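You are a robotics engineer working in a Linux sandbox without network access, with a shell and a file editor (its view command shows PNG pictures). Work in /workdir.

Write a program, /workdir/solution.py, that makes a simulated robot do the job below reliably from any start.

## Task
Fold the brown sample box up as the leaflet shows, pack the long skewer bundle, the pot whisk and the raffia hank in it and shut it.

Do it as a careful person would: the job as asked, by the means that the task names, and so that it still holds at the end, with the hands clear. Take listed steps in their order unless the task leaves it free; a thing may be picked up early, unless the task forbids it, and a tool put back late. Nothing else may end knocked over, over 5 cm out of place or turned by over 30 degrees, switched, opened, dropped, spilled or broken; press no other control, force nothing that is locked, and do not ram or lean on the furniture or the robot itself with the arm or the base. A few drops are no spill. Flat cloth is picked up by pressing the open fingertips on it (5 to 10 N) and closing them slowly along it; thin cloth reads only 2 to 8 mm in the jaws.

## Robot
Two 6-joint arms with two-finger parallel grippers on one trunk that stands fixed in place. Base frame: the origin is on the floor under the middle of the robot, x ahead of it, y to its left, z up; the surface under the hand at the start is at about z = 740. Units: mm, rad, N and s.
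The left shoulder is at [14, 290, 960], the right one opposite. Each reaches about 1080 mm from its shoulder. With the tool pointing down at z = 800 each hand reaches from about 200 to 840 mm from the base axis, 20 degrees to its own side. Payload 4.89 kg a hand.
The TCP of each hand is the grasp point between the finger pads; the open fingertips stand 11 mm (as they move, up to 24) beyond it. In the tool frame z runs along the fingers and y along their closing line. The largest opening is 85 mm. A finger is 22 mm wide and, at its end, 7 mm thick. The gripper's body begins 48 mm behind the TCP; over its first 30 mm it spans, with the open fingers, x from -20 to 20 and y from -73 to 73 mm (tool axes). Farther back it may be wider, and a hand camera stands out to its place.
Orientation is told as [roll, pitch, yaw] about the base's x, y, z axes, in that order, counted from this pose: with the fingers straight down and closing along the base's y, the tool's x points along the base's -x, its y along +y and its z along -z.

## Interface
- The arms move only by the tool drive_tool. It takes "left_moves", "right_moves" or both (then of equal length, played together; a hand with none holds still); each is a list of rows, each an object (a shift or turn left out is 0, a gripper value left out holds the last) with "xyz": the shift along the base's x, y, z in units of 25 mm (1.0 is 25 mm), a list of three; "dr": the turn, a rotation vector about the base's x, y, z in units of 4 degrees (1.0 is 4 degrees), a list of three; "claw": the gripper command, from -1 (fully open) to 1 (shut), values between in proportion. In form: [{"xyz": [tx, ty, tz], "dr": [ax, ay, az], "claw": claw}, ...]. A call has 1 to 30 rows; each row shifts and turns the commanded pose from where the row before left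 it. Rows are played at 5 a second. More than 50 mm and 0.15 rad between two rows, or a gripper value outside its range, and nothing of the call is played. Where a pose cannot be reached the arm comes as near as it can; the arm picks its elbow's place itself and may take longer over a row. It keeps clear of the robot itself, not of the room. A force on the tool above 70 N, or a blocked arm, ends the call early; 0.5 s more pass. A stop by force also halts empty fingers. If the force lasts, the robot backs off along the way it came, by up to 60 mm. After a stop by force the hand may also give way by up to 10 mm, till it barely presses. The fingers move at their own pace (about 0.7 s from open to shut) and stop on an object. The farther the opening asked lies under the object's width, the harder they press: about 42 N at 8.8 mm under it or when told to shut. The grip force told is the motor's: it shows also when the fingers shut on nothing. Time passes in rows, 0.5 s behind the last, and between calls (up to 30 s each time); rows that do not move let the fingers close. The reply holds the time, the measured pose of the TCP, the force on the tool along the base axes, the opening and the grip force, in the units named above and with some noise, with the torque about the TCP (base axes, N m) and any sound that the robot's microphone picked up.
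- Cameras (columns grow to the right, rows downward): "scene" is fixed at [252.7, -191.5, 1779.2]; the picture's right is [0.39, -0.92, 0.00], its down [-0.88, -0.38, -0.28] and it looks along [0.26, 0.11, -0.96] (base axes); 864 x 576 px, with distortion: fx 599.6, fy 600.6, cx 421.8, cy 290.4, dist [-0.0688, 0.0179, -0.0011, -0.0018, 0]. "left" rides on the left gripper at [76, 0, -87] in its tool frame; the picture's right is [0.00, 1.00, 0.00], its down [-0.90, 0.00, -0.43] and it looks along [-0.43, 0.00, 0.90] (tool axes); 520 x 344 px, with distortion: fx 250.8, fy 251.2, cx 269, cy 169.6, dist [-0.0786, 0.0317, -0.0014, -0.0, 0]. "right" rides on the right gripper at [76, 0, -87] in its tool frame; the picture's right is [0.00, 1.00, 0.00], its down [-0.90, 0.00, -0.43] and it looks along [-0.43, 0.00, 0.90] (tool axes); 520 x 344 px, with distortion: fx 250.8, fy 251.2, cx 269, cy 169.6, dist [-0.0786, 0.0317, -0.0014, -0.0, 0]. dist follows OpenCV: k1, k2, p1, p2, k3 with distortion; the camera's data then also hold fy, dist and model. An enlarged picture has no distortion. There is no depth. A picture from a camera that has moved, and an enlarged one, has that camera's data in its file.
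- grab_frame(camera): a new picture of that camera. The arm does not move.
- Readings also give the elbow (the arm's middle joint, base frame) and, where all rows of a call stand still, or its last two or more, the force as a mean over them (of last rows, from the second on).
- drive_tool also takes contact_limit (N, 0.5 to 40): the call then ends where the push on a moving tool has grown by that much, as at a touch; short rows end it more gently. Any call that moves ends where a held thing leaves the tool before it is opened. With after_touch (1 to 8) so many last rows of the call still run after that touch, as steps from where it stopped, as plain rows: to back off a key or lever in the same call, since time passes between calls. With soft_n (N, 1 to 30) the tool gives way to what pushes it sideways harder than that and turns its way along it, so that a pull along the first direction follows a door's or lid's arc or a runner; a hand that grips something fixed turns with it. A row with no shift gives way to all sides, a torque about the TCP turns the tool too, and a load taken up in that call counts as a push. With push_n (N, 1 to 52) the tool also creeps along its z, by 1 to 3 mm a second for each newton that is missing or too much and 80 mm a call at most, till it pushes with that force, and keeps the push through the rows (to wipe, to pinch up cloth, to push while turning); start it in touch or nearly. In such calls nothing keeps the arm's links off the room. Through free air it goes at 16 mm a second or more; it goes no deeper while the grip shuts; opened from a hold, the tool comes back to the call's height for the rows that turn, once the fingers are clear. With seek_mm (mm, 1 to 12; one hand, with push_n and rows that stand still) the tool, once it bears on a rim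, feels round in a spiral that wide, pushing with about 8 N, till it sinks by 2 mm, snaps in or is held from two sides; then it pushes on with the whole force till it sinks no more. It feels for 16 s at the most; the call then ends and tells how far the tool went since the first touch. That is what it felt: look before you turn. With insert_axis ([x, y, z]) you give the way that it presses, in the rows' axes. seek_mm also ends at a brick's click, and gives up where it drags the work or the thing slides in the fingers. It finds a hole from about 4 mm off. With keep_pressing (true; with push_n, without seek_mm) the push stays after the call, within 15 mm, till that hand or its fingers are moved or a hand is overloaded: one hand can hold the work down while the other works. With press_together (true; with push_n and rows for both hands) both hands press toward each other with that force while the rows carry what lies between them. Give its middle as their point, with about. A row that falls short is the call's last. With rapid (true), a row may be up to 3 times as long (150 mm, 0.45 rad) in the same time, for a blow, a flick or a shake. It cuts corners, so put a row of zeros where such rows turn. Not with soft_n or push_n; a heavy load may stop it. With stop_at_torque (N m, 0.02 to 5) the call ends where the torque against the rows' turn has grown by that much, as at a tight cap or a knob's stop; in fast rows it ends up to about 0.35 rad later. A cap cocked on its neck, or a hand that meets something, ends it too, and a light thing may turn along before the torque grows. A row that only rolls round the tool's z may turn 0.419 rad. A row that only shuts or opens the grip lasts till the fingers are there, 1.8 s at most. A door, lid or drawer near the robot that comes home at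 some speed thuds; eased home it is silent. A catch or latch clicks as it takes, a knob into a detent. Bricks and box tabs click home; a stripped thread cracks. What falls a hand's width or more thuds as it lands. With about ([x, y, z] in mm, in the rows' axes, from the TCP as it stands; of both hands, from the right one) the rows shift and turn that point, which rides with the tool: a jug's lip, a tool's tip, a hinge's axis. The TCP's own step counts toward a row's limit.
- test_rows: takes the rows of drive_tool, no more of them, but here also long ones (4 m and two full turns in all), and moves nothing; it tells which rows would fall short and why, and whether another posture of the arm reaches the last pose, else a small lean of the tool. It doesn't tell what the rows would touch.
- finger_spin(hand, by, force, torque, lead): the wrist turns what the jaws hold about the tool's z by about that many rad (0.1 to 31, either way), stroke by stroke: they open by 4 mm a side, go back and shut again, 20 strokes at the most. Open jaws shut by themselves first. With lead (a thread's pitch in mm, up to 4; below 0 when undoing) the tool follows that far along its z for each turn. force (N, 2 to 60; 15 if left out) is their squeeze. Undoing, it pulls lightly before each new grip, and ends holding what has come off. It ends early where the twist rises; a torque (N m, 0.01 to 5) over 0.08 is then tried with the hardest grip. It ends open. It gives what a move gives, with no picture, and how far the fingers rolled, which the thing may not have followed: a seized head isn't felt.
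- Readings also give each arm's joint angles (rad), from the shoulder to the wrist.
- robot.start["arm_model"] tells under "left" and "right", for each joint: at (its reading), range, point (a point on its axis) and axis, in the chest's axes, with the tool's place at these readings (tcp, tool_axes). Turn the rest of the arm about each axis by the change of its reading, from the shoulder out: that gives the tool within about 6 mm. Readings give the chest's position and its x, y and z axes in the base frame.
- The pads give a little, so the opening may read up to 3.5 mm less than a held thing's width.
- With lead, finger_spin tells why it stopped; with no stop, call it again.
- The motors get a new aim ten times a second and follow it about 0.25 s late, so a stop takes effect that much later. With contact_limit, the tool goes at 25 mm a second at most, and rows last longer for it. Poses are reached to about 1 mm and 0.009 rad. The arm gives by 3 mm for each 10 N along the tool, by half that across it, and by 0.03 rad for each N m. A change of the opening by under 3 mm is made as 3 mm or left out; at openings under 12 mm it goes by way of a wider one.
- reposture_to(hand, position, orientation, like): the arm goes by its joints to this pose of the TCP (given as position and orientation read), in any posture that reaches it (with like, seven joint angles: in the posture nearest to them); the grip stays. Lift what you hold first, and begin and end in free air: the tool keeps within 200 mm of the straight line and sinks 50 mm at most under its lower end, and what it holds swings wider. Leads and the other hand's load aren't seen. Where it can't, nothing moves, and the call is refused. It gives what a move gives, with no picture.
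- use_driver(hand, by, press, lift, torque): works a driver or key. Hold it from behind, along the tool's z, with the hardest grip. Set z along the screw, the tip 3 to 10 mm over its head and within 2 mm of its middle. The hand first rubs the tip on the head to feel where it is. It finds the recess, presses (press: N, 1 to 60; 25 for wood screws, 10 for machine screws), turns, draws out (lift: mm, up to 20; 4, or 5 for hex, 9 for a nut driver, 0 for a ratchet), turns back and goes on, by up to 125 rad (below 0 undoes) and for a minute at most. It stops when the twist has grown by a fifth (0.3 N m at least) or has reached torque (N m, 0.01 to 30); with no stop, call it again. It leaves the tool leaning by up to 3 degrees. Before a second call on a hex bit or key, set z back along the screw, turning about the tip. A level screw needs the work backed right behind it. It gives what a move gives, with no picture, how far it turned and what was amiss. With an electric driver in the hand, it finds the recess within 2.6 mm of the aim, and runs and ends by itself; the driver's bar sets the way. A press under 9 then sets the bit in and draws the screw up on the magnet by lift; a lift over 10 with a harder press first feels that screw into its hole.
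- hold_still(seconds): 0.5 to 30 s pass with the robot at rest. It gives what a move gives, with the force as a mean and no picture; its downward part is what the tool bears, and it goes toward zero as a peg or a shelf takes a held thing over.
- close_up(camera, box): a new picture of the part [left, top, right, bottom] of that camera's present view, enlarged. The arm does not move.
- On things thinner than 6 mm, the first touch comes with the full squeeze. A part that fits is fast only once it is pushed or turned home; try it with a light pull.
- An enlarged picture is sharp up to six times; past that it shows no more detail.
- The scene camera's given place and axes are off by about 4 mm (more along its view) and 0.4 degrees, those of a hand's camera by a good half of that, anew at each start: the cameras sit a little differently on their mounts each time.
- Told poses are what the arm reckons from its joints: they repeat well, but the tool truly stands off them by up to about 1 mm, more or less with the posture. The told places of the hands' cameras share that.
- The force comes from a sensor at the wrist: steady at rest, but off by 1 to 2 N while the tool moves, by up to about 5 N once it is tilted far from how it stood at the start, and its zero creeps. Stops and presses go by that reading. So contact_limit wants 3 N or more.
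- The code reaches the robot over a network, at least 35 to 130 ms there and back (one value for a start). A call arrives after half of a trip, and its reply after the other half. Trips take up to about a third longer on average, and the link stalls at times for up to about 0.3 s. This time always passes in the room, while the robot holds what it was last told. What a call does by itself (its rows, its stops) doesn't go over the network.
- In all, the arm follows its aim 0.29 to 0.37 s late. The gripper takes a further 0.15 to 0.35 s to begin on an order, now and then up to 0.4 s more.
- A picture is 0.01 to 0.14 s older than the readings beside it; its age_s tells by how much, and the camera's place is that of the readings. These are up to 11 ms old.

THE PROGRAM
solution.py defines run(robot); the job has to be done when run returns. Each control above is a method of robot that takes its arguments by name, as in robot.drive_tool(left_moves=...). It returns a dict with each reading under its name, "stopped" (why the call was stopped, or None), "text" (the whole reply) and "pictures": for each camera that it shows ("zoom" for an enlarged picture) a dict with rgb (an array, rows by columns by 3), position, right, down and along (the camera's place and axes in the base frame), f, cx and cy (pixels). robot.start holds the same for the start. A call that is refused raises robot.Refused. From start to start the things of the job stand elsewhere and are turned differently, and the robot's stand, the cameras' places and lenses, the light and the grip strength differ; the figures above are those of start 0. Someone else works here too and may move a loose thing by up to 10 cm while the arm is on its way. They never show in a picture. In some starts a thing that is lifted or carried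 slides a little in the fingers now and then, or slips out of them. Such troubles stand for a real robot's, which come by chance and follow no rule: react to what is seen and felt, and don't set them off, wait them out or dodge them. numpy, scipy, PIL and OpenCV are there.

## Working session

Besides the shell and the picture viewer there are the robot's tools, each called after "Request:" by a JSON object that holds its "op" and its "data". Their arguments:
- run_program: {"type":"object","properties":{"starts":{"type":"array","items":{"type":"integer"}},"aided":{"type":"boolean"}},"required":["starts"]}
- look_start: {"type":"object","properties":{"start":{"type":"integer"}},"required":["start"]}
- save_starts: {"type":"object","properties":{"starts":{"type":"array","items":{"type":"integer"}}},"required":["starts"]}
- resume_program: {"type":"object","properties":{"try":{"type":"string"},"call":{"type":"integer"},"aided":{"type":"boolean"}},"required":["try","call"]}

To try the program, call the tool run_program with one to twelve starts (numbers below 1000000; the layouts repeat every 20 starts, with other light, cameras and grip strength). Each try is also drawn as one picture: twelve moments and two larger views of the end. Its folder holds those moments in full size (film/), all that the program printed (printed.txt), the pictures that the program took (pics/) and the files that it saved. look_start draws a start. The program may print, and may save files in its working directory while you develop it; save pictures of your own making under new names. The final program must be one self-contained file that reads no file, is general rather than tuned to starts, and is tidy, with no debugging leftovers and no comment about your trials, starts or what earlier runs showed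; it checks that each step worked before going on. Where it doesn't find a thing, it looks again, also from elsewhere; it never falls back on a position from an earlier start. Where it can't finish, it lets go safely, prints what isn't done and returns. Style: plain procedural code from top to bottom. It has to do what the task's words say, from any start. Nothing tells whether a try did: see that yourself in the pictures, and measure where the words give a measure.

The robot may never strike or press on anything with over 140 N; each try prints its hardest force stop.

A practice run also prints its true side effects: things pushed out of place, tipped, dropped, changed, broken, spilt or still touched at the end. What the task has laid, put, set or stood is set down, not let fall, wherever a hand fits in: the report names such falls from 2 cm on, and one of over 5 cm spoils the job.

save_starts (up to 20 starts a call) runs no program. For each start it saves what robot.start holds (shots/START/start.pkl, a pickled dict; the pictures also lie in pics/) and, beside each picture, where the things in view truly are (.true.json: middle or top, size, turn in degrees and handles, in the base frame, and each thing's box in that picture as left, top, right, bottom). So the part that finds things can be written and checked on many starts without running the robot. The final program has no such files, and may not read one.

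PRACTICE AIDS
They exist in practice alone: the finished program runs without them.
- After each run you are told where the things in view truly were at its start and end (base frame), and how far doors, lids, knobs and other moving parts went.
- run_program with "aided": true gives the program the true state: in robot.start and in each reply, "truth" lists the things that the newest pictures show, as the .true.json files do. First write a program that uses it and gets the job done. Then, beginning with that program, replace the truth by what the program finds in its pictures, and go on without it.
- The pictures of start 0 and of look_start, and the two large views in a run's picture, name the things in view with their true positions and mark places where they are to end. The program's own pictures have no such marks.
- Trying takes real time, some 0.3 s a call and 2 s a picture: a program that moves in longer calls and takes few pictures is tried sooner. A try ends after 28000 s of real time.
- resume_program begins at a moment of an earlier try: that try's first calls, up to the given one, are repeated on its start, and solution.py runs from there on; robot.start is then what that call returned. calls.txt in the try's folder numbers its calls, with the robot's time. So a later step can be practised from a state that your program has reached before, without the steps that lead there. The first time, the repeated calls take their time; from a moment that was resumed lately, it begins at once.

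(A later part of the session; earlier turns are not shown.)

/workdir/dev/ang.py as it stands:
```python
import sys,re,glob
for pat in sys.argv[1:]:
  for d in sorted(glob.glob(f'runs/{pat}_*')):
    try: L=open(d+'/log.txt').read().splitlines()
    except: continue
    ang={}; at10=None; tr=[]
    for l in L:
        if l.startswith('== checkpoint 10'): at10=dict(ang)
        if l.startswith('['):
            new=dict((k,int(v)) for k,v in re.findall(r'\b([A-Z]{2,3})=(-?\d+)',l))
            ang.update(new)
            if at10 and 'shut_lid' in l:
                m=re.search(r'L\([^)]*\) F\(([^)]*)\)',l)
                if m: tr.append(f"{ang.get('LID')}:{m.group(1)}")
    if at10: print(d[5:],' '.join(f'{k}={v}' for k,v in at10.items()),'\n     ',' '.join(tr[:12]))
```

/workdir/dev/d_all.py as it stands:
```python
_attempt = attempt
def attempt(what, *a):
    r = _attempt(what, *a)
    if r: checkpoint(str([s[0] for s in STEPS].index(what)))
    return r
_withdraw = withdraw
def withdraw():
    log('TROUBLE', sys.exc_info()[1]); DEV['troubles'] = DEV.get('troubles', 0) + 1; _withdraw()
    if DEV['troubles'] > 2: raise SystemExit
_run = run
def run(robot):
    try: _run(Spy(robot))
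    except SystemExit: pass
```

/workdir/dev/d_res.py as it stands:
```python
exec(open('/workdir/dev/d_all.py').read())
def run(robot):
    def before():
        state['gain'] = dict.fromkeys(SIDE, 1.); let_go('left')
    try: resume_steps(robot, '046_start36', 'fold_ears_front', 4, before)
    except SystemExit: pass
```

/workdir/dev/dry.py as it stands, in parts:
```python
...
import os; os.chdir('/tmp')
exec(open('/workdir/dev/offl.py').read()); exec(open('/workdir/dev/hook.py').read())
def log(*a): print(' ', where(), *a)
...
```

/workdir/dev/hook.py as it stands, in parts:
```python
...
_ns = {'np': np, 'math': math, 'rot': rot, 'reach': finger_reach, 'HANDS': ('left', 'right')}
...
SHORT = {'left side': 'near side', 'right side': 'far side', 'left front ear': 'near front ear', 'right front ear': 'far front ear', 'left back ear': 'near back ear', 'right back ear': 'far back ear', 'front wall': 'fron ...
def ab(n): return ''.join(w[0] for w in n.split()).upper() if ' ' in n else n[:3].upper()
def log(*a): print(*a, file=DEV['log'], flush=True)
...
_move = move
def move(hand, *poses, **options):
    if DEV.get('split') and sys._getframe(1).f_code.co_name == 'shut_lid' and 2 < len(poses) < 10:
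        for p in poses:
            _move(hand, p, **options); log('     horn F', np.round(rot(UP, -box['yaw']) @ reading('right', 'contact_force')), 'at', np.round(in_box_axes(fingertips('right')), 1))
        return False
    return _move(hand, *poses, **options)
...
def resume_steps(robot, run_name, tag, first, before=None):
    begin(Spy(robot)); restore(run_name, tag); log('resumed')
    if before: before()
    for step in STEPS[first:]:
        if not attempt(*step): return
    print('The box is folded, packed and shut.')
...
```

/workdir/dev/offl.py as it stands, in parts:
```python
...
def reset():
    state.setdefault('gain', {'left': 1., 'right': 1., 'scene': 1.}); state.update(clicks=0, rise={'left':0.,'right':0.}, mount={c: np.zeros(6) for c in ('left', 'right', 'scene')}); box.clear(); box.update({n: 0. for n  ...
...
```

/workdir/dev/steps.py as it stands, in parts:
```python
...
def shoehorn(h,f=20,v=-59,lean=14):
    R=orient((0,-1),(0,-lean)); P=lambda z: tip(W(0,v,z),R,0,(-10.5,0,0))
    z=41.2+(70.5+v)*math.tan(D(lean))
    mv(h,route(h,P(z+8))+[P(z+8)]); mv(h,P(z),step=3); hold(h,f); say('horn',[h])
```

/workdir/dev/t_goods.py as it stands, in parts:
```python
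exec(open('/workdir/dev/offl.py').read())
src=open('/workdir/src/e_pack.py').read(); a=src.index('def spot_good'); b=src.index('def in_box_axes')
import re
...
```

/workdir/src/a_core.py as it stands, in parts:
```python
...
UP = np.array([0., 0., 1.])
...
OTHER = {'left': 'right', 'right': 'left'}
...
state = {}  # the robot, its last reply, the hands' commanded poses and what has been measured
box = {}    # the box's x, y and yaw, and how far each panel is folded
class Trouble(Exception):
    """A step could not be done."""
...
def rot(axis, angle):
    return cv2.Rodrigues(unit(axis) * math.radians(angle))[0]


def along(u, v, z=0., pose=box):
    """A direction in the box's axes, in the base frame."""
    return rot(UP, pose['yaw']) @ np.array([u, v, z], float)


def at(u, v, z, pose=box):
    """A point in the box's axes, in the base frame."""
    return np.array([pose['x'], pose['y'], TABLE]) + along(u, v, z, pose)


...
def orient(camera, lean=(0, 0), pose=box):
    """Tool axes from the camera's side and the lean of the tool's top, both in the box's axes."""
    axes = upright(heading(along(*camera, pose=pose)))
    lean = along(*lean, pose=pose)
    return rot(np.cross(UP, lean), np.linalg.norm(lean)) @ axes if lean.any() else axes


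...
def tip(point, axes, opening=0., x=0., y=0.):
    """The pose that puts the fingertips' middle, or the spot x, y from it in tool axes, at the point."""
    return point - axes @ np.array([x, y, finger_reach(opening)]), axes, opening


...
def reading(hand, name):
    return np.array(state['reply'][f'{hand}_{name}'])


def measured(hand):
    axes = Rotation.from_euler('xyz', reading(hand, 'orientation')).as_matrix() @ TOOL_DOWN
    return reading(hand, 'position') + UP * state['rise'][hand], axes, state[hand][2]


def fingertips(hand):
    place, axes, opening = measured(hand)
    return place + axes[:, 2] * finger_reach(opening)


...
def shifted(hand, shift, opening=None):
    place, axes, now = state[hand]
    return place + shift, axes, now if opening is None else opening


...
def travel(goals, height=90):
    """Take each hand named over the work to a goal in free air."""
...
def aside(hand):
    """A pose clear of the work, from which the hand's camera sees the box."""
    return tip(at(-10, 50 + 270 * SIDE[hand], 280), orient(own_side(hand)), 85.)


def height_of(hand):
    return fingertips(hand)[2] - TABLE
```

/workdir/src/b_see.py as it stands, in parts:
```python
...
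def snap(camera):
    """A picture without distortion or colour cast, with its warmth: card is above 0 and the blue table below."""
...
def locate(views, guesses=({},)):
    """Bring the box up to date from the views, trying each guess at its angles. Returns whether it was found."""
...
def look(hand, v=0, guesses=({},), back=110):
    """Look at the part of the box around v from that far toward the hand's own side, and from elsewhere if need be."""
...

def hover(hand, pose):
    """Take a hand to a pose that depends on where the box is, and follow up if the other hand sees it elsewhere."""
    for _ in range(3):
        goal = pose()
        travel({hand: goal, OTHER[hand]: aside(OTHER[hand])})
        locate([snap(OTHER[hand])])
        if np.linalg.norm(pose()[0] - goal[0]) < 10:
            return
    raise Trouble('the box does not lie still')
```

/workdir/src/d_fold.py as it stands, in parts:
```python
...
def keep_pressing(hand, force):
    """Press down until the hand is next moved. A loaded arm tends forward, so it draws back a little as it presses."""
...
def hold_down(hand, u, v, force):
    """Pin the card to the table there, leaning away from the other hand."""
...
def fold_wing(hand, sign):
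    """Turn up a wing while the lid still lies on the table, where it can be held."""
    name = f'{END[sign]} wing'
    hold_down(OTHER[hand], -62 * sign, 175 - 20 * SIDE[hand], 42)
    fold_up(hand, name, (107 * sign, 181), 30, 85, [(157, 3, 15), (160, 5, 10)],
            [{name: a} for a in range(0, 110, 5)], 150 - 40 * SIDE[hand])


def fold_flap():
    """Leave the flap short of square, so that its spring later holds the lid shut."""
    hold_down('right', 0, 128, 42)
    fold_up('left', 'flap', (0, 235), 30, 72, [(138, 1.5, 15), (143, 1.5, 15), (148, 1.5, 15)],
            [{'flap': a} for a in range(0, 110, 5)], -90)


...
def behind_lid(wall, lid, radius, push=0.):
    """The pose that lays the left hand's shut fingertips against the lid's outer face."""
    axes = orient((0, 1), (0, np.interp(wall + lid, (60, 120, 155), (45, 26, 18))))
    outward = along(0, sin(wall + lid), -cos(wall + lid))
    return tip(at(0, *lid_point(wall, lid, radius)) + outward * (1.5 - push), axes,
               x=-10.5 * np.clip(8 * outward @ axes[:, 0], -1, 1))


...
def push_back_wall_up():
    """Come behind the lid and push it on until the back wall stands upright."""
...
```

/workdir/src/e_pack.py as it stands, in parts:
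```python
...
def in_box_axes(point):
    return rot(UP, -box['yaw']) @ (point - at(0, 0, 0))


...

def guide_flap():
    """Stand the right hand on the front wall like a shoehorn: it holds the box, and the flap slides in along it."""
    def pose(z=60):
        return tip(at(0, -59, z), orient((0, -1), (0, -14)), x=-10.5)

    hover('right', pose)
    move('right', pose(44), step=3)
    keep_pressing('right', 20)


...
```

```bash
cd /workdir; python3 - <<'EOF'
import re
p='src/e_pack.py'; s=open(p).read()
i=s.index('def guide_flap():')
s=s[:i]+'''def guide_flap(guesses):
    """Stand the right hand on the front wall like a shoehorn: it holds the box, and the flap slides in along it."""
    def pose(z=60):
        return tip(at(0, -59, z), orient((0, -1), (0, -11)), x=-10.5)

    hover('right', pose, guesses)
    move('right', pose(44), step=3)
    keep_pressing('right', 20)
    if abs(height_of('right') - 41) > 6:
        raise Trouble('the guiding hand has missed the front wall')


def swing_lid():
    """Swing the lid down till its flap is in. Once the wings have passed the back ears, the finger draws the lid back,
    so that the flap meets the shoehorn steeply enough to slide."""
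    def pose(angle, draw):
        wall = np.interp(angle, (136, 149), (90, 86))
        return behind_lid(wall, angle - wall, 60 + np.interp(angle, (100, 135, 165), (2, draw, 0)), 1)

    angles = [angle for angle in (105, 120, 135, 143, 149, 156, 163, 170, 176) if angle > 90 + box['lid']]
    for draw in (10, 20, 30):
        if not move('left', *[pose(angle, draw) for angle in angles], step=5, contact_limit=28):
            return
        move('left', shifted('left', along(0, 8, 8)), pose(125, draw), step=5)
        angles = [angle for angle in angles if angle > 125]
    raise Trouble('the lid catches on its way down')


def shut_lid():
    guesses = [{'back wall': wall, 'lid': lid} for wall, lids in ((88, (92, 84, 76, 66, 55)), (65, (0, 25, 45, 65)),
                                                                   (50, (0, 15, 30, 45)), (36, (0,))) for lid in lids]
    for _ in range(4):
        if box['back wall'] + box['lid'] < 160:
            guide_flap(guesses)
            push_back_wall_up()
            swing_lid()
            move('right', shifted('right', UP * 12), shifted('right', along(0, -25, 22)), step=4)
            state['right'] = measured('right')
            travel({'right': aside('right')})
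        else:
            hover('left', lambda: behind_lid(90, 60, 62), guesses)
        move('left', *[behind_lid(90, 92, 62, 4)] * 15, step=5)
        went_home = height_of('left') < 44
        move('left', shifted('left', UP * 30), step=5)
        look('left', 0, guesses, 300)
        if went_home and box['back wall'] > 80 and box['back wall'] + box['lid'] > 173:
            return
    raise Trouble('the lid does not stay shut')
'''
open(p,'w').write(s)

p='src/b_see.py'; s=open(p).read()
s=s.replace('''def hover(hand, pose):''','''def hover(hand, pose, guesses=({},)):''')
s=s.replace('''        locate([snap(OTHER[hand])])
        if np.linalg.norm(pose()[0] - goal[0]) < 10:''','''        if not locate([snap(OTHER[hand])]):
            look(OTHER[hand], 0, guesses, 300)
        if np.linalg.norm(pose()[0] - goal[0]) < 10:''')
open(p,'w').write(s)
EOF
cat dev/clear.py | head -40; grep -n "hold_down\|hover(" src/*.py
```

```text
def _boxes(w):
    t=reach(w); B=[]
    def add(n,c,h,a=0.):
        B.append((n,np.array(c,float),np.array(h,float),rot((1,0,0),a) if a else np.eye(3)))
    def link(n,a,b,hx,th):
        d=np.subtract(b,a); add(n,(0,(a[0]+b[0])/2,(a[1]+b[1])/2),(hx,np.linalg.norm(d)/2+th,th),math.degrees(math.atan2(d[1],d[0])))
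    for s in (-1,1):
        add('pad',(0,s*(w/2+3),t-18.75),(11,3,18.75))
        add('back',(0,s*(w/2+9),t-25),(9,3,18.5))
        link('foll',(s*(w/2+7),t-45),(s*(w/2+23),t-50),13.5,6)
        link('coup',(s*(w/2+23),t-50),(s*(56+6*min(w,60)/60),-63-22*w/85),16,6)
        link('inner',(s*(w/2+7),t-45),(s*13,-78),19,5)
    add('palm',(0,0,-60),(14,26,12)); add('palm',(0,0,-85),(19,62 if w>30 else 45,12))
    add('cam',(78,0,-96),(18,13,19)); add('cam',(50,0,-112),(14,6,9)); add('box',(-41,0,-98),(12,18,22))
    return B
_CY=[('body',-142,-92,37.5),('wrist',-190,-142,40),('wrist',-300,-190,46)]
def _points(w):
    P=[];N=[]
    for n,c,h,R in _boxes(w):
        g=np.stack(np.meshgrid(*[np.linspace(-x,x,max(2,int(2*x/9)+2)) for x in h]),-1).reshape(-1,3)
        g=g[(np.abs(np.abs(g)-h)<1e-6).sum(1)>=1]; P.append(g@R.T+c); N+=[n]*len(g)
    for n,a,b,r in _CY:
        z,t=np.meshgrid(np.linspace(a,b,int((b-a)/15)+2),np.arange(16)*np.pi/8); P.append(np.c_[r*np.cos(t).ravel(),r*np.sin(t).ravel(),z.ravel()]); N+=[n]*z.size
    return np.vstack(P),np.array(N)
_C={}
def _model(w):
    k=int(round(w/3))
    if k not in _C: _C[k]=(_boxes(min(85,k*3.)),*_points(min(85,k*3.)))
    return _C[k]
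def _sdf(Q,boxes):
    best=(1e9,'',0)
    for n,c,h,R in boxes:
        q=np.abs((Q-c)@R)-h; d=np.linalg.norm(np.maximum(q,0),axis=1)+np.minimum(q.max(1),0); i=d.argmin()
        if d[i]<best[0]: best=(d[i],n,i)
    return best
def gap(a,b):
    if np.linalg.norm(a[0]-b[0])>450: return (200,'')
    out=[]
    for x,y in ((a,b),(b,a)):
        _,P,N=_model(x[2]); Q=(P@x[1].T+x[0]-y[0])@y[1]
src/b_see.py:193:def hover(hand, pose, guesses=({},)):
src/d_fold.py:20:def hold_down(hand, u, v, force):
src/d_fold.py:25:    hover(hand, pose)
src/d_fold.py:104:    hold_down('right', -45 * sign, -8, 42)
src/d_fold.py:134:    hold_down(OTHER[hand], 0, 18 - 36 * SIDE[hand], 25)
src/d_fold.py:196:    hold_down('left', 0, 54, 42)
src/d_fold.py:221:    hold_down(OTHER[hand], -62 * sign, 175 - 20 * SIDE[hand], 42)
src/d_fold.py:228:    hold_down('right', 0, 128, 42)
src/d_fold.py:275:    hold_down('right', 0, -18, 25)
src/e_pack.py:143:        hover('right', lambda: tip(at(0, 0, 190), orient((-1, 0)), 85.))
src/e_pack.py:162:    hover('right', pose, guesses)
src/e_pack.py:197:            hover('left', lambda: behind_lid(90, 60, 62), guesses)
```

```bash
cd /workdir; python3 - <<'EOF'
p='src/d_fold.py'; s=open(p).read()
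s=s.replace("def hold_down(hand, u, v, force):","def hold_down(hand, u, v, force, guesses=({},)):").replace("    hover(hand, pose)\n","    hover(hand, pose, guesses)\n")
s=s.replace("hold_down('right', -45 * sign, -8, 42)","hold_down('right', -45 * sign, -8, 42, guesses)").replace("hold_down('left', 0, 54, 42)","hold_down('left', 0, 54, 42, guesses)").replace("hold_down('right', 0, -18, 25)","hold_down('right', 0, -18, 25, guesses)")
s=s.replace('''"""Turn up a wing while the lid still lies on the table, where it can be held."""''','''"""Turn a wing a little past square, so that it will pass inside the side wall. The lid can be held while flat."""''')
s=s.replace("30, 85, [(157, 3, 15), (160, 5, 10)],","30, 91, [(166, 3, 15), (170, 5, 15)],")
s=s.replace("30, 72, [(138, 1.5, 15), (143, 1.5, 15), (148, 1.5, 15)]","30, 74, [(141, 1.5, 15), (145, 1.5, 15), (149, 1.5, 15)]")
open(p,'w').write(s)
p='dev/hook.py'; s=open(p).read()
s=s.replace("""co_name == 'shut_lid' and 2 < len(poses) < 10:
        for p in poses:
            _move(hand, p, **options); log('     horn F', np.round(rot(UP, -box['yaw']) @ reading('right', 'contact_force')), 'at', np.round(in_box_axes(fingertips('right')), 1))
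""","""co_name == 'swing_lid' and 2 < len(poses) < 10:
        for p in poses:
            hit = _move(hand, p, **options)
            if hit: return True
""")
s=s.replace("def ab(n): return","def ab(n): return 'FWG' if n == 'far wing' else")
open(p,'w').write(s)
open('dev/d_res.py','w').write('''exec(open('/workdir/dev/d_all.py').read())
def run(robot):
    try: resume_steps(robot, '051_start130', '10', 11)
    except SystemExit: pass
''')
p='dev/ang.py'; s=open(p).read(); s=s.replace("'shut_lid' in l","('shut_lid' in l or 'swing_lid' in l)"); open(p,'w').write(s)
EOF
cat build.py; cat dev/dry.py; python3 build.py dev/d_res.py
```

```text
"""build.py            -> final solution.py
   build.py driver.py  -> program + dev hook + driver"""
import sys, glob
s = ''.join(open(f).read() for f in sorted(glob.glob('/workdir/src/[a-z]_*.py')))
if len(sys.argv) > 1: s += '\n\n' + open('/workdir/dev/hook.py').read() + '\n\n' + open(sys.argv[1]).read()
compile(s, 'solution.py', 'exec'); open('/workdir/solution.py', 'w').write(s); print(len(s.splitlines()), 'lines')
"""kinematic dry run: prints hand clearances"""
import os; os.chdir('/tmp')
exec(open('/workdir/dev/offl.py').read()); exec(open('/workdir/dev/hook.py').read())
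def log(*a): print(' ', where(), *a)
reset(); box.update(x=float(sys.argv[1]) if sys.argv[1:] else 500., y=float(sys.argv[2]) if sys.argv[1:] else 150.); DEV['split'] = False
FAR = {}
def stretch(h, p, A):
    s = SIDE[h]; w = p - A[:, 2] * 241.8 - (60, 420 * s, 960); r = np.hypot(*w[:2]); a = math.atan2(w[1], w[0]) + s * math.asin(min(1, 133.3 / r))
    e = np.array([math.cos(a), math.sin(a), 0]); n = np.cross(UP, e); a5 = unit(np.cross(A[:, 2], n)); w = w - 100 * a5
    return math.hypot(w @ e, w[2])
class R:
    p = {'left': high_pose('left')[:2], 'right': high_pose('right')[:2]}; t = 0
    def drive_tool(s, **kw):
        r = {'stopped': None, 'text': 'heard: click, click', 't': 0}; s.t += .6
        for h in SIDE:
            p, A = s.p[h]
            for row in kw.get(h + '_moves', []):
                p = p + 25 * np.array(row.get('xyz', (0, 0, 0))); A = cv2.Rodrigues(np.radians(4. * np.array(row.get('dr', (0, 0, 0)))))[0] @ A
                d = stretch(h, p, A)
                if d > 790: k = h[0] + ' ' + where(); FAR[k] = max(FAR.get(k, 0), round(d))
            s.p[h] = p, A
            r.update({h + '_position': p, h + '_orientation': Rotation.from_matrix(A @ TOOL_DOWN).as_euler('xyz'), h + '_contact_force': [0, 0, 40], h + '_opening': 20, h + '_finger_force': 30})
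        s.t += .2 * max(len(kw.get(h + '_moves', [])) for h in SIDE)
        return r
state['robot'] = rb = R(); state['reply'] = rb.drive_tool()
for h in SIDE: state[h] = high_pose(h)
def snap(h): return None
seq = {}
def locate(views, guesses=({},)):
    ks = list(guesses[0])
    if ks:
        k = ks[0]; n = seq[k] = seq.get(k, -1) + 1
        if k == 'front wall': box.update(zip(ks, [(0, 0, 0), (1, 21, 0), (52, 55, 0), (90, 90, 90), (90, 90, 90)][n]))
        elif k == 'back wall': box[k], box['lid'] = [(0, 0), (16, 0), (40, 0), (48, 45), (88, 80), (88, 92)][n]
        elif k.endswith(' ear'): box[k] = 90
        else: box[k] = [0, 75 if k == 'flap' else 90][n]
    return True
def where():
    f = sys._getframe(2); out = []
    while f:
        if f.f_code.co_name not in ('drive', 'move', 'pace', '<module>', 'drive_tool', 'travel'): out.append(f"{f.f_code.co_name}:{f.f_lineno}")
        f = f.f_back
    return '<'.join(o.split(':')[0] for o in out[:3])
done = set()
def spot_good(view, name, place, reach, height=19.):
    if name in done or reach == 45: done.add(name); return at(0, GOODS[name][1], 0), 0
    return None if reach == 130 else (np.array([400, -150, 740.]), 75)
for what, step, *a in STEPS[1:]:
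    step(*a)
    if FAR: print(what, FAR); FAR.clear()
print('time', round(rb.t), '(reach limit 817)')
1256 lines
```

```bash
cd /workdir; sed -i "s/75 if k == 'flap' else 90/75 if k == 'flap' else 95/" dev/dry.py; python3 dev/dry.py 2>&1 | tail -20
```

```text
time 608 (reach limit 817)
```

```bash
cd /workdir; cat > /tmp/g.py <<'EOF'
import os; os.chdir('/tmp')
exec(open('/workdir/dev/offl.py').read()); exec(open('/workdir/dev/hook.py').read())
reset(); box.update(x=500.,y=150.)
for lean in (6,8,11,14):
    R=tip(at(0, -59, 41), orient((0, -1), (0, -lean)), x=-10.5)
    print(lean,[ (a,round(_ns['gap'](behind_lid(86,a-86,r,1),R)[0])) for a,r in ((135,70),(135,90),(149,75),(163,60),(176,60))])
EOF
python3 /tmp/g.py
```

```text
6 [(135, 54), (135, 43), (149, 32), (163, 23), (176, 11)]
8 [(135, 59), (135, 47), (149, 37), (163, 28), (176, 15)]
11 [(135, 67), (135, 52), (149, 44), (163, 34), (176, 21)]
14 [(135, 74), (135, 58), (149, 51), (163, 40), (176, 26)]
```

Request:
{"op": "resume_program", "data": {"try": "051_start130", "call": 301, "aided": true}}

```text
start 130: the program ran to its end; ended at 1221 s after 244 calls; force stops 2, the hardest at 70 N; side effects: none; picture: runs/052_start130/film.png
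truly, at the start (base frame, mm): brown sample box middle [461.0, 192.0, 741.0], turned -37.0 degrees; long skewer bundle middle [458.0, -200.0, 755.0], turned -112.0 degrees; brown sample box inside top [462.0, 193.0, 743.0], turned -37.0 degrees; pot whisk middle [513.0, -224.0, 753.0], turned -112.0 degrees; raffia hank middle [569.0, -245.0, 753.0], turned -112.0 degrees; brown sample box right back ear middle [618.0, 184.0, 741.0], turned to 0.0 degrees (shut 90.0, open 0.0); brown sample box back wall middle [514.0, 263.0, 741.0], turned to -0.0 degrees (shut 90.0, open 0.0); brown sample box right lid wing middle [662.0, 258.0, 741.0], turned to 0.0 degrees (shut 90.0, open 0.0); brown sample box lid middle [564.0, 329.0, 741.0], turned to 0.0 degrees (shut 90.0, open 0.0); brown sample box right side middle [566.0, 114.0, 741.0], turned to 0.0 degrees (shut 90.0, open 0.0); napkin middle [795.0, -300.0, 767.0], its own corners [[794.0, -337.0, 740.0], [844.0, -298.0, 741.0], [762.0, -174.0, 749.0], [694.0, -282.0, 740.0]], 22% lying open; brown sample box lid flap middle [611.0, 392.0, 741.0], turned to 0.0 degrees (shut 90.0, open 0.0); brown sample box left lid wing middle [469.0, 404.0, 741.0], turned to 0.0 degrees (shut 90.0, open 0.0); brown sample box left back ear middle [410.0, 340.0, 741.0], turned to 0.0 degrees (shut 90.0, open 0.0); brown sample box right front ear middle [512.0, 42.0, 741.0], turned to 0.0 degrees (shut 90.0, open 0.0); brown sample box front wall middle [408.0, 122.0, 741.0], turned to -0.0 degrees (shut 90.0, open 0.0)
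truly, at the end (base frame, mm): brown sample box middle [525.0, 100.0, 741.0], turned -5.0 degrees; long skewer bundle middle [517.0, 69.0, 755.0], turned 175.0 degrees; brown sample box inside top [525.0, 101.0, 743.0], turned -5.0 degrees; pot whisk middle [524.0, 103.0, 752.0], turned 176.0 degrees; raffia hank middle [523.0, 142.0, 752.0], turned 177.0 degrees; brown sample box lid flap middle [530.0, 160.0, 910.0], turned to -22.4 degrees (shut 90.0, open 0.0); brown sample box lid middle [531.0, 175.0, 834.0], turned to 52.9 degrees (shut 90.0, open 0.0); brown sample box left lid wing middle [423.0, 170.0, 832.0], turned to 89.4 degrees (shut 90.0, open 0.0); brown sample box right lid wing middle [637.0, 151.0, 832.0], turned to 89.2 degrees (shut 90.0, open 0.0); brown sample box wall top middle [519.0, 34.0, 779.0], turned to 93.5 degrees (shut 90.0, open 0.0); brown sample box front wall middle [519.0, 31.0, 761.0], turned to 89.2 degrees (shut 90.0, open 0.0); goods tray middle [513.0, -222.0, 746.0], turned -112.0 degrees; brown sample box inner wall middle [519.0, 38.0, 761.0], turned to 85.4 degrees (shut 90.0, open 0.0); brown sample box back wall middle [532.0, 180.0, 757.0], turned to 52.4 degrees (shut 90.0, open 0.0); brown sample box left back ear middle [442.0, 173.0, 760.0], turned to 89.8 degrees (shut 90.0, open 0.0); brown sample box right back ear middle [619.0, 157.0, 760.0], turned to 90.2 degrees (shut 90.0, open 0.0)
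truly, parts that move: brown sample box right back ear turns from 90 (shut) to 0 (open) degrees: 0 at the start, -77.6 to 172 on the way, 90.2 at the end; brown sample box back wall turns from 90 (shut) to 0 (open) degrees: -0 at the start, -0.1 to 91.8 on the way, 52.4 at the end; brown sample box right lid wing turns from 90 (shut) to 0 (open) degrees: 0 at the start, 0 to 155.7 on the way, 89.2 at the end; brown sample box lid turns from 90 (shut) to 0 (open) degrees: 0 at the start, 0 to 88.7 on the way, 52.9 at the end; brown sample box right side turns from 90 (shut) to 0 (open) degrees: 0 at the start, 0 to 160.3 on the way, 92 at the end; brown sample box lid flap turns from 90 (shut) to 0 (open) degrees: 0 at the start, -75.4 to 126.4 on the way, -22.4 at the end; brown sample box left lid wing turns from 90 (shut) to 0 (open) degrees: 0 at the start, 0 to 155.7 on the way, 89.4 at the end; brown sample box left back ear turns from 90 (shut) to 0 (open) degrees: 0 at the start, -78.9 to 172 on the way, 89.8 at the end
Could not shut the lid: the lid does not stay shut
Could not shut the lid: the lid does not stay shut
Could not shut the lid: the lid does not stay shut
```

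```bash
cd /workdir; head -60 runs/052_start130/log.txt | cut -c1-200; ls runs/052_start130 | head; head -5 runs/052_start130/calls.txt; wc -l runs/052_start130/calls.txt
```

```text
resumed
[302] hover:438 L(-10.0,319.6,280.5) F(-0,1,1) w84.8 R(0.2,-68.6,58.9) F(2,-0,0) w0.0/24N |d -1.4,-1.6,0.1 NS=90 FS=90 NFE=90 FFE=90 NBE=90 FBE=92 FW=89 WT=94 IW=85 BW=35 FLA=69
  [303] LOCATE True 1.00 at 515.1,149.6,-3.2 err 1.5,1.6,-0.1 
[304] guide_flap:1039 R(0.1,-68.7,42.4) F(1,-0,0) w0.0/24N |d -1.5,-1.6,0.1 
[305] keep_pressing:601 R(0.1,-68.3,40.7) F(-0,-2,19) w0.0/21N |d -1.5,-1.6,0.1 
[306] push_back_wall_up:856 L(-0.2,258.9,82.3) F(0,-0,1) w0.0/24N |d -1.5,-1.6,0.1 
[307] push_back_wall_up:857 L(-0.0,76.8,96.4) F(-1,1,1) w0.0/21N |d -1.4,-1.6,0.2 BW=86 LID=6 NW=89 FWG=89
[308] swing_lid:1054 L(0.2,62.1,96.8) F(1,4,1) w0.0/21N |d -1.4,-1.6,0.2 BW=91 LID=12
[309] swing_lid:1054 L(-0.1,45.4,94.0) F(1,3,1) w0.0/21N |d -1.4,-1.6,0.2 tilt1 FBE=95 LID=27
[310] swing_lid:1054 L(0.1,29.6,86.7) F(-0,4,1) w0.0/21N |d -1.4,-1.6,0.2 tilt1 FBE=97 LID=42
[311] swing_lid:1054 L(0.4,26.4,78.7) F(-0,1,3) w0.0/22N |d -1.4,-1.6,0.2 LID=50
[312] swing_lid:1054 L(-0.2,25.0,72.8) F(-1,1,6) w0.0/21N |d -1.4,-1.6,0.2 LID=54
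[313] swing_lid:1054 L(0.2,24.6,72.2) F(-8,11,24) w0.0/21N |d -1.4,-1.6,0.2 FBE=95 FLA=67
[314] swing_lid:1054 L(0.7,22.3,72.2) F(-8,34,34) w0.0/21N |d -0.4,-3.6,0.2 FBE=113
[315] swing_lid:1054 L(1.9,19.8,72.8) F(-2,2,4) w0.0/21N |d -0.1,-5.6,-0.0 FBE=109 // stopped in row 3 (left hand): the force on the tool passed its limit at 70 N (the readings
[316] swing_lid:1056 L(0.1,41.0,91.1) F(-1,0,0) w0.0/21N |d -0.1,-6.6,-0.0 BW=84 LID=40
[317] swing_lid:1054 L(0.2,22.8,91.8) F(-1,2,1) w0.0/22N |d -0.1,-6.6,-0.0 BW=91 LID=41
[318] swing_lid:1054 L(-0.1,21.2,81.5) F(-1,0,2) w0.0/21N |d -0.1,-6.6,-0.0 LID=48
[319] swing_lid:1054 L(-0.1,22.1,73.0) F(-0,1,3) w0.0/21N |d -0.1,-6.6,-0.0 LID=54
[320] swing_lid:1054 L(0.1,21.5,70.5) F(-5,6,19) w0.0/21N |d -0.1,-6.6,-0.0 LID=56 FLA=64
[321] swing_lid:1054 L(0.0,19.8,69.1) F(-8,26,31) w0.0/21N |d 0.3,-6.6,0.2 NBE=98 FLA=59
[322] swing_lid:1054 L(1.4,17.8,69.6) F(-1,0,2) w0.0/21N |d 0.9,-9.6,-0.0 NBE=103 FLA=63 // stopped in row 3 (left hand): the force on the tool passed its limit at 70 N (the readings
[323] swing_lid:1056 L(-0.1,36.1,96.3) F(-1,-0,0) w0.0/21N |d 0.9,-9.6,-0.0 NBE=90 BW=82 LID=42
[324] swing_lid:1054 L(0.6,15.6,98.5) F(-1,1,0) w0.0/21N |d 0.9,-9.6,-0.0 BW=89
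[325] swing_lid:1054 L(-0.0,15.3,84.8) F(-0,1,2) w0.0/21N |d 0.9,-9.6,-0.0 LID=48
[326] swing_lid:1054 L(-0.3,16.3,75.1) F(-1,0,3) w0.0/20N |d 0.9,-9.6,-0.0 LID=54
[327] swing_lid:1054 L(0.0,17.2,68.7) F(-4,2,13) w0.0/21N |d 0.9,-9.6,-0.0 LID=61 FLA=59
[328] swing_lid:1054 L(-0.1,15.5,67.0) F(-7,15,26) w0.0/21N |d 0.9,-9.6,-0.0 FLA=53
[329] swing_lid:1054 L(0.2,13.5,65.1) F(-9,35,33) w0.0/21N |d 0.9,-9.6,-0.0 NBE=98 BW=91 FLA=45
[330] swing_lid:1054 L(1.2,4.0,50.4) F(-2,5,12) w0.0/21N |d 1.9,-7.6,-0.0 NBE=90 FBE=90 LID=81 FLA=-60
[331] shut_lid:1069 R(3.1,-103.7,61.1) F(1,-0,-0) w0.0/24N |d 1.3,-8.6,0.2 LID=85 FLA=-28
[332] shut_lid:1071 R(-10.5,-219.8,281.1) F(0,-1,-0) w85.2 |d 1.0,-8.6,0.1 LID=86 FLA=-9
[333] shut_lid:1074 L(0.5,-0.5,44.3) F(-4,7,20) w0.0/21N |d 1.5,-10.6,0.2 NBE=94 FBE=94 LID=88
[334] shut_lid:1076 L(0.2,-2.7,66.8) F(-1,1,0) w0.0/21N |d 1.8,-16.6,0.1 NBE=90 FBE=92 BW=84 LID=73
[335] look:428 L(-0.2,223.9,280.3) F(-1,0,-0) w84.8 |d 1.9,-16.6,-0.0 BW=52 LID=52
  [336] LOCATE True 0.96 at 518.5,138.1,-3.3 err 1.5,5.1,-0.1 BW=68(52) LID=34(52)
[337] hover:438 L(-10.1,319.7,278.5) F(-0,0,0) w84.8 R(-0.3,-69.5,58.9) F(2,-0,1) w0.0/25N |d -1.7,-5.1,0.2 
  [338] LOCATE True 0.97 at 519.5,132.0,-3.3 err 2.7,-1.0,-0.2 
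[339] guide_flap:1039 R(0.3,-69.4,42.2) F(1,-0,1) w0.0/25N |d -2.7,1.0,0.2 FBE=89
[340] keep_pressing:601 R(0.3,-69.0,39.8) F(-0,-1,19) w0.0/21N |d -2.7,1.0,0.2 
[341] push_back_wall_up:856 L(-0.2,91.6,191.5) F(-1,-1,0) w0.0/18N |d -2.7,1.0,0.2 
[342] push_back_wall_up:857 L(-0.5,44.6,85.3) F(-0,0,1) w0.0/21N |d -2.5,1.0,0.2 BW=67 LID=67
[343] swing_lid:1054 L(-0.5,30.3,83.7) F(1,1,1) w0.0/21N |d -2.5,1.0,0.2 FBE=92 BW=74
[344] swing_lid:1054 L(0.1,27.0,79.9) F(-2,2,10) w0.0/21N |d -2.5,1.0,0.2 FBE=94 BW=76 FWG=91
[345] swing_lid:1054 L(0.7,26.1,72.2) F(0,1,7) w0.0/21N |d -2.5,1.0,0.2 FBE=97 BW=80 LID=70
[346] swing_lid:1054 L(0.4,22.7,65.1) F(-1,0,9) w0.0/21N |d -2.5,1.0,0.2 BW=83 LID=72 FLA=-17
[347] swing_lid:1054 L(0.5,14.9,58.5) F(-0,6,5) w0.0/21N |d -2.5,1.0,0.2 FBE=92 BW=91 FLA=-49
[348] swing_lid:1054 L(0.2,6.4,55.7) F(-1,8,9) w0.0/21N |d -2.5,1.0,0.2 LID=77 FLA=-62
[349] swing_lid:1054 L(0.4,4.1,48.7) F(-2,6,7) w0.0/21N |d -2.5,1.0,0.2 LID=84 FLA=-72
[350] shut_lid:1069 R(-1.3,-94.8,52.9) F(2,0,-1) w0.0/21N |d -2.5,1.0,0.2 LID=86 FLA=-28
[351] shut_lid:1071 R(-10.2,-220.3,279.9) F(1,1,0) w85.2 |d -2.6,1.0,0.2 FS=92 NBE=93 FLA=-14
[352] shut_lid:1074 L(1.0,-0.2,44.4) F(-4,8,20) w0.0/21N |d -2.1,-1.1,0.3 NBE=95 FBE=95 LID=88 FWG=89
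[353] shut_lid:1076 L(-0.1,-1.9,66.6) F(-1,0,0) w0.0/21N |d -2.6,-2.0,0.2 NBE=90 FBE=92 BW=85 LID=76
[354] look:428 L(-0.1,225.0,280.4) F(-1,1,-1) w84.8 |d -2.5,-2.0,0.2 BW=52 LID=52
  [355] LOCATE True 0.98 at 519.3,135.9,-3.4 err 2.3,5.9,-0.2 BW=64(52) LID=41(52)
[356] hover:438 L(-10.3,320.9,277.8) F(-1,1,0) w84.8 R(0.5,-68.9,58.4) F(1,-0,1) w0.0/25N |d -2.3,-6.1,0.2 
  [357] LOCATE True 0.98 at 520.4,129.1,-2.9 err 3.4,-0.7,0.2 
[358] guide_flap:1039 R(0.6,-68.8,41.7) F(2,1,0) w0.0/25N |d -3.4,0.7,-0.2 FBE=90
[359] keep_pressing:601 R(0.7,-68.1,40.1) F(1,-2,20) w0.0/21N |d -3.4,0.9,-0.2 
[360] push_back_wall_up:856 L(-1.0,86.7,189.5) F(-0,-0,0) w0.0/20N |d -3.4,0.9,-0.2 
calls.txt
film
film.png
log.txt
pics
printed.txt
solution.py
views.pkl
1 3.6 s drive_tool
2 3.7 s grab_frame
3 3.8 s grab_frame
4 7.5 s drive_tool
5 7.6 s grab_frame
545 runs/052_start130/calls.txt
```

```bash
cd /workdir
python3 - <<'EOF'
p='src/e_pack.py'; s=open(p).read()
i=s.index('def guide_flap('); j=s.index('def shut_lid():')
s=s[:i]+'''def shoehorn(lean, z):
    """The right hand on the front wall's top, leaning out: it holds the box, and the flap slides in along it."""
    return tip(at(0, -59, z), orient((0, -1), (0, -lean)), x=-10.5)


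def swing_lid(guesses):
    """Swing the lid down till the flap meets the shoehorn, rock that upright to turn the flap in, and swing on."""
    def swing(angles, limit):
        return move('left', *[behind_lid(90, a, 62, 1) for a in angles], step=5, contact_limit=limit)

    hover('right', lambda: shoehorn(18, 60), guesses)
    move('right', shoehorn(18, 45), step=3)
    keep_pressing('right', 20)
    if abs(height_of('right') - 41) > 6:
        raise Trouble('the guiding hand has missed the front wall')
    push_back_wall_up()
    swing([a for a in (15, 30, 45, 53) if a > box['lid']] + [60], 14)
    move('right', shoehorn(5, 43), turn=1.5, push_n=20, insert_axis=[0, 0, -1], keep_pressing=True)
    if swing((66, 72, 78, 86), 30):
        raise Trouble('the lid catches on its way down')
    move('right', shifted('right', UP * 12), shifted('right', along(0, -25, 22)), step=4)
    state['right'] = measured('right')
    travel({'right': aside('right')})


def shut_lid():
    guesses = [{'back wall': wall, 'lid': lid} for wall, lids in ((88, (92, 84, 76, 66, 55)), (65, (0, 25, 45, 65)),
                                                                   (50, (0, 25, 40, 52)), (36, (0,))) for lid in lids]
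    for _ in range(4):
        if box['back wall'] + box['lid'] < 160:
            swing_lid(guesses)
        else:
            hover('left', lambda: behind_lid(90, 60, 62), guesses)
        move('left', *[behind_lid(90, 92, 62, 4)] * 15, step=5)
        went_home = height_of('left') < 44
        move('left', shifted('left', UP * 30), step=5)
        look('left', 0, guesses, 300)
        if went_home and box['back wall'] > 80 and box['back wall'] + box['lid'] > 173:
            return
    raise Trouble('the lid does not stay shut')
'''
open(p,'w').write(s)
p='src/d_fold.py'; s=open(p).read()
s=s.replace("np.interp(wall + lid, (60, 120, 155), (45, 26, 18))","np.interp(wall + lid, (60, 120), (45, 26))")
open(p,'w').write(s)
p='dev/hook.py'; s=open(p).read()
s=s.replace("co_name == 'swing_lid' and 2 < len(poses) < 10:","co_name == 'swing' and 2 < len(poses) < 10:")
s=s.replace("            if hit: return True\n","            if hit or np.linalg.norm(reading(hand, 'contact_force')) > options['contact_limit'] + 4: return True\n")
open(p,'w').write(s)
p='dev/ang.py'; s=open(p).read(); s=s.replace("'swing_lid' in l","'swing' in l"); open(p,'w').write(s)
open('dev/d_res.py','w').write('''exec(open('/workdir/dev/d_all.py').read())
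DEV['troubles'] = 2
_look = look
def look(*a, **k):
    _look(*a, **k); DEV['looks'] = DEV.get('looks', 0) + 1
    if DEV['looks'] > 1: raise SystemExit
def run(robot):
    try: resume_steps(robot, '051_start130', '10', 11)
    except SystemExit: pass
''')
EOF
sed -i 's/(6,8,11,14)/(3,5,18)/' /tmp/g.py; python3 /tmp/g.py; python3 build.py dev/d_res.py
```

```text
3 [(135, 53), (135, 40), (149, 35), (163, 25), (176, 21)]
5 [(135, 58), (135, 43), (149, 40), (163, 29), (176, 26)]
18 [(135, 84), (135, 68), (149, 68), (163, 56), (176, 50)]
1253 lines
```

Request:
{"op": "resume_program", "data": {"try": "051_start130", "call": 301, "aided": true}}

```text
start 130: the program ran to its end; ended at 785 s after 22 calls; force stops 0; side effects: none; picture: runs/053_start130/film.png
truly, at the start (base frame, mm): brown sample box middle [461.0, 192.0, 741.0], turned -37.0 degrees; long skewer bundle middle [458.0, -200.0, 755.0], turned -112.0 degrees; brown sample box inside top [462.0, 193.0, 743.0], turned -37.0 degrees; pot whisk middle [513.0, -224.0, 753.0], turned -112.0 degrees; raffia hank middle [569.0, -245.0, 753.0], turned -112.0 degrees; brown sample box right back ear middle [618.0, 184.0, 741.0], turned to 0.0 degrees (shut 90.0, open 0.0); brown sample box back wall middle [514.0, 263.0, 741.0], turned to -0.0 degrees (shut 90.0, open 0.0); brown sample box right lid wing middle [662.0, 258.0, 741.0], turned to 0.0 degrees (shut 90.0, open 0.0); brown sample box lid middle [564.0, 329.0, 741.0], turned to 0.0 degrees (shut 90.0, open 0.0); brown sample box right side middle [566.0, 114.0, 741.0], turned to 0.0 degrees (shut 90.0, open 0.0); napkin middle [795.0, -300.0, 767.0], its own corners [[794.0, -337.0, 740.0], [844.0, -298.0, 741.0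], [762.0, -174.0, 749.0], [694.0, -282.0, 740.0]], 22% lying open; brown sample box lid flap middle [611.0, 392.0, 741.0], turned to 0.0 degrees (shut 90.0, open 0.0); brown sample box left lid wing middle [469.0, 404.0, 741.0], turned to 0.0 degrees (shut 90.0, open 0.0); brown sample box left back ear middle [410.0, 340.0, 741.0], turned to 0.0 degrees (shut 90.0, open 0.0); brown sample box right front ear middle [512.0, 42.0, 741.0], turned to 0.0 degrees (shut 90.0, open 0.0); brown sample box front wall middle [408.0, 122.0, 741.0], turned to -0.0 degrees (shut 90.0, open 0.0)
truly, at the end (base frame, mm): brown sample box inside top [514.0, 149.0, 743.0], turned -3.0 degrees; brown sample box wall top middle [510.0, 81.0, 779.0], turned to 93.6 degrees (shut 90.0, open 0.0); brown sample box front wall middle [510.0, 78.0, 761.0], turned to 89.2 degrees (shut 90.0, open 0.0); brown sample box lid flap middle [511.0, 90.0, 766.0], turned to 86.1 degrees (shut 90.0, open 0.0); brown sample box inner wall middle [511.0, 85.0, 761.0], turned to 85.3 degrees (shut 90.0, open 0.0); brown sample box back wall middle [518.0, 217.0, 761.0], turned to 86.6 degrees (shut 90.0, open 0.0); goods tray middle [513.0, -222.0, 746.0], turned -112.0 degrees; brown sample box lid middle [514.0, 155.0, 780.0], turned to 92.9 degrees (shut 90.0, open 0.0); brown sample box left lid wing middle [407.0, 158.0, 766.0], turned to 89.4 degrees (shut 90.0, open 0.0); brown sample box left side middle [403.0, 153.0, 761.0], turned to 90.2 degrees (shut 90.0, open 0.0); brown sample box right side middle [625.0, 141.0, 761.0], turned to 89.7 degrees (shut 90.0, open 0.0); pink t-shirt middle [817.0, 401.0, 772.0], its own corners (two of the hem, then the upper outer ends) [[896.0, 405.0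, 741.0], [824.0, 397.0, 741.0], [768.0, 499.0, 741.0], [872.0, 324.0, 741.0]], the middle of its top edge [733.0, 423.0, 745.0], 21% lying open
truly, parts that move: brown sample box right back ear turns from 90 (shut) to 0 (open) degrees: 0 at the start, 0 to 98.7 on the way, 89.2 at the end; brown sample box back wall turns from 90 (shut) to 0 (open) degrees: -0 at the start, -0 to 91.1 on the way, 86.6 at the end; brown sample box right lid wing turns from 90 (shut) to 0 (open) degrees: 0 at the start, 0 to 89.1 on the way, 89.1 at the end; brown sample box lid turns from 90 (shut) to 0 (open) degrees: 0 at the start, 0 to 93 on the way, 92.9 at the end; brown sample box right side turns from 90 (shut) to 0 (open) degrees: 0 at the start, 0 to 89.7 on the way, 89.7 at the end; brown sample box lid flap turns from 90 (shut) to 0 (open) degrees: 0 at the start, 0 to 104.5 on the way, 86.1 at the end; brown sample box left lid wing turns from 90 (shut) to 0 (open) degrees: 0 at the start, 0 to 89.4 on the way, 89.4 at the end; brown sample box left back ear turns from 90 (shut) to 0 (open) degrees: 0 at the start, 0 to 98.6 on the way, 89.2 at the end
The box is folded, packed and shut.
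```

```bash
cd /workdir; cut -c1-170 runs/053_start130/log.txt
```

```text
resumed
[302] hover:438 L(-10.1,319.5,280.4) F(-1,0,1) w84.8 R(-0.6,-70.1,57.4) F(2,-1,1) w0.0/24N |d -1.4,-1.6,0.1 NS=90 FS=90 NBE=90 FBE=92 FW=89 WT=94 IW=85 BW=35 FWG=89 FLA=6
  [303] LOCATE True 1.00 at 514.7,149.6,-3.1 err 1.1,1.6,-0.1 
[304] swing_lid:1044 R(-0.3,-69.7,42.1) F(2,-1,-0) w0.0/24N |d -1.1,-1.6,0.1 
[305] keep_pressing:601 R(-0.2,-69.3,40.8) F(-1,-1,19) w0.0/21N |d -1.1,-1.6,0.1 
[306] push_back_wall_up:856 L(-0.2,259.2,82.2) F(0,-0,1) w0.0/24N |d -1.1,-1.6,0.1 NW=89
[307] push_back_wall_up:857 L(0.3,76.4,96.8) F(0,1,1) w0.0/21N |d -1.0,-1.7,0.1 BW=86 LID=6
[308] swing:1041 L(0.1,62.8,95.7) F(-1,3,1) w0.0/21N |d -1.0,-1.7,0.1 BW=91 LID=12
[309] swing:1041 L(0.3,47.9,90.2) F(1,4,2) w0.0/21N |d -0.8,-1.6,0.0 NBE=94 FBE=94 LID=27
[310] swing:1041 L(-0.1,35.4,80.6) F(-1,3,2) w0.0/21N |d -0.8,-1.6,0.0 LID=42
[311] swing:1041 L(-0.1,29.5,74.5) F(1,2,3) w0.0/21N |d -0.8,-1.6,0.0 LID=50
[312] swing:1041 L(-0.1,21.1,69.5) F(-1,2,2) w0.0/21N |d -0.8,-1.6,0.0 LID=58
[313] swing_lid:1050 R(-0.1,-69.6,40.4) F(-0,-4,19) w0.0/21N |d -0.8,-1.6,0.0 LID=56 FLA=86
[314] swing:1041 L(0.2,11.8,69.3) F(0,7,5) w0.0/21N |d -0.8,-1.6,0.0 NBE=96 FBE=96 LID=62 FLA=91
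[315] swing:1041 L(-0.2,2.4,66.7) F(-1,7,5) w0.0/21N |d -0.8,-1.6,0.0 NBE=99 FBE=99 LID=68 FLA=99
[316] swing:1041 L(-0.1,-0.5,60.9) F(-0,4,6) w0.0/21N |d -0.8,-1.6,0.0 LID=74 FLA=104
[317] swing:1041 L(0.0,-1.1,55.0) F(-3,5,14) w0.0/21N |d -0.8,-1.6,0.0 NBE=91 FBE=92 LID=80
[318] swing_lid:1053 R(-0.8,-95.5,52.9) F(1,0,-0) w0.0/24N |d -1.0,-2.5,0.3 LID=84 FLA=94
[319] swing_lid:1055 R(-10.3,-219.6,279.7) F(1,-0,0) w85.2 |d -1.0,-2.7,0.1 
[320] shut_lid:1066 L(-0.2,-2.6,42.3) F(-1,-0,6) w0.0/21N |d -1.0,-2.7,0.1 LID=93 FLA=87
[321] shut_lid:1068 L(0.1,-2.3,70.2) F(-1,0,0) w0.0/23N |d -1.0,-2.7,0.1 FBE=89 BW=87
[322] look:428 L(0.1,223.2,282.0) F(-1,0,0) w84.8 |d -0.8,-2.6,0.1 
  [323] LOCATE True 1.00 at 515.0,147.2,-3.1 err 1.2,0.1,-0.1 BW=90(87) LID=92(93)
== checkpoint 11 call 323 t=784.8
```

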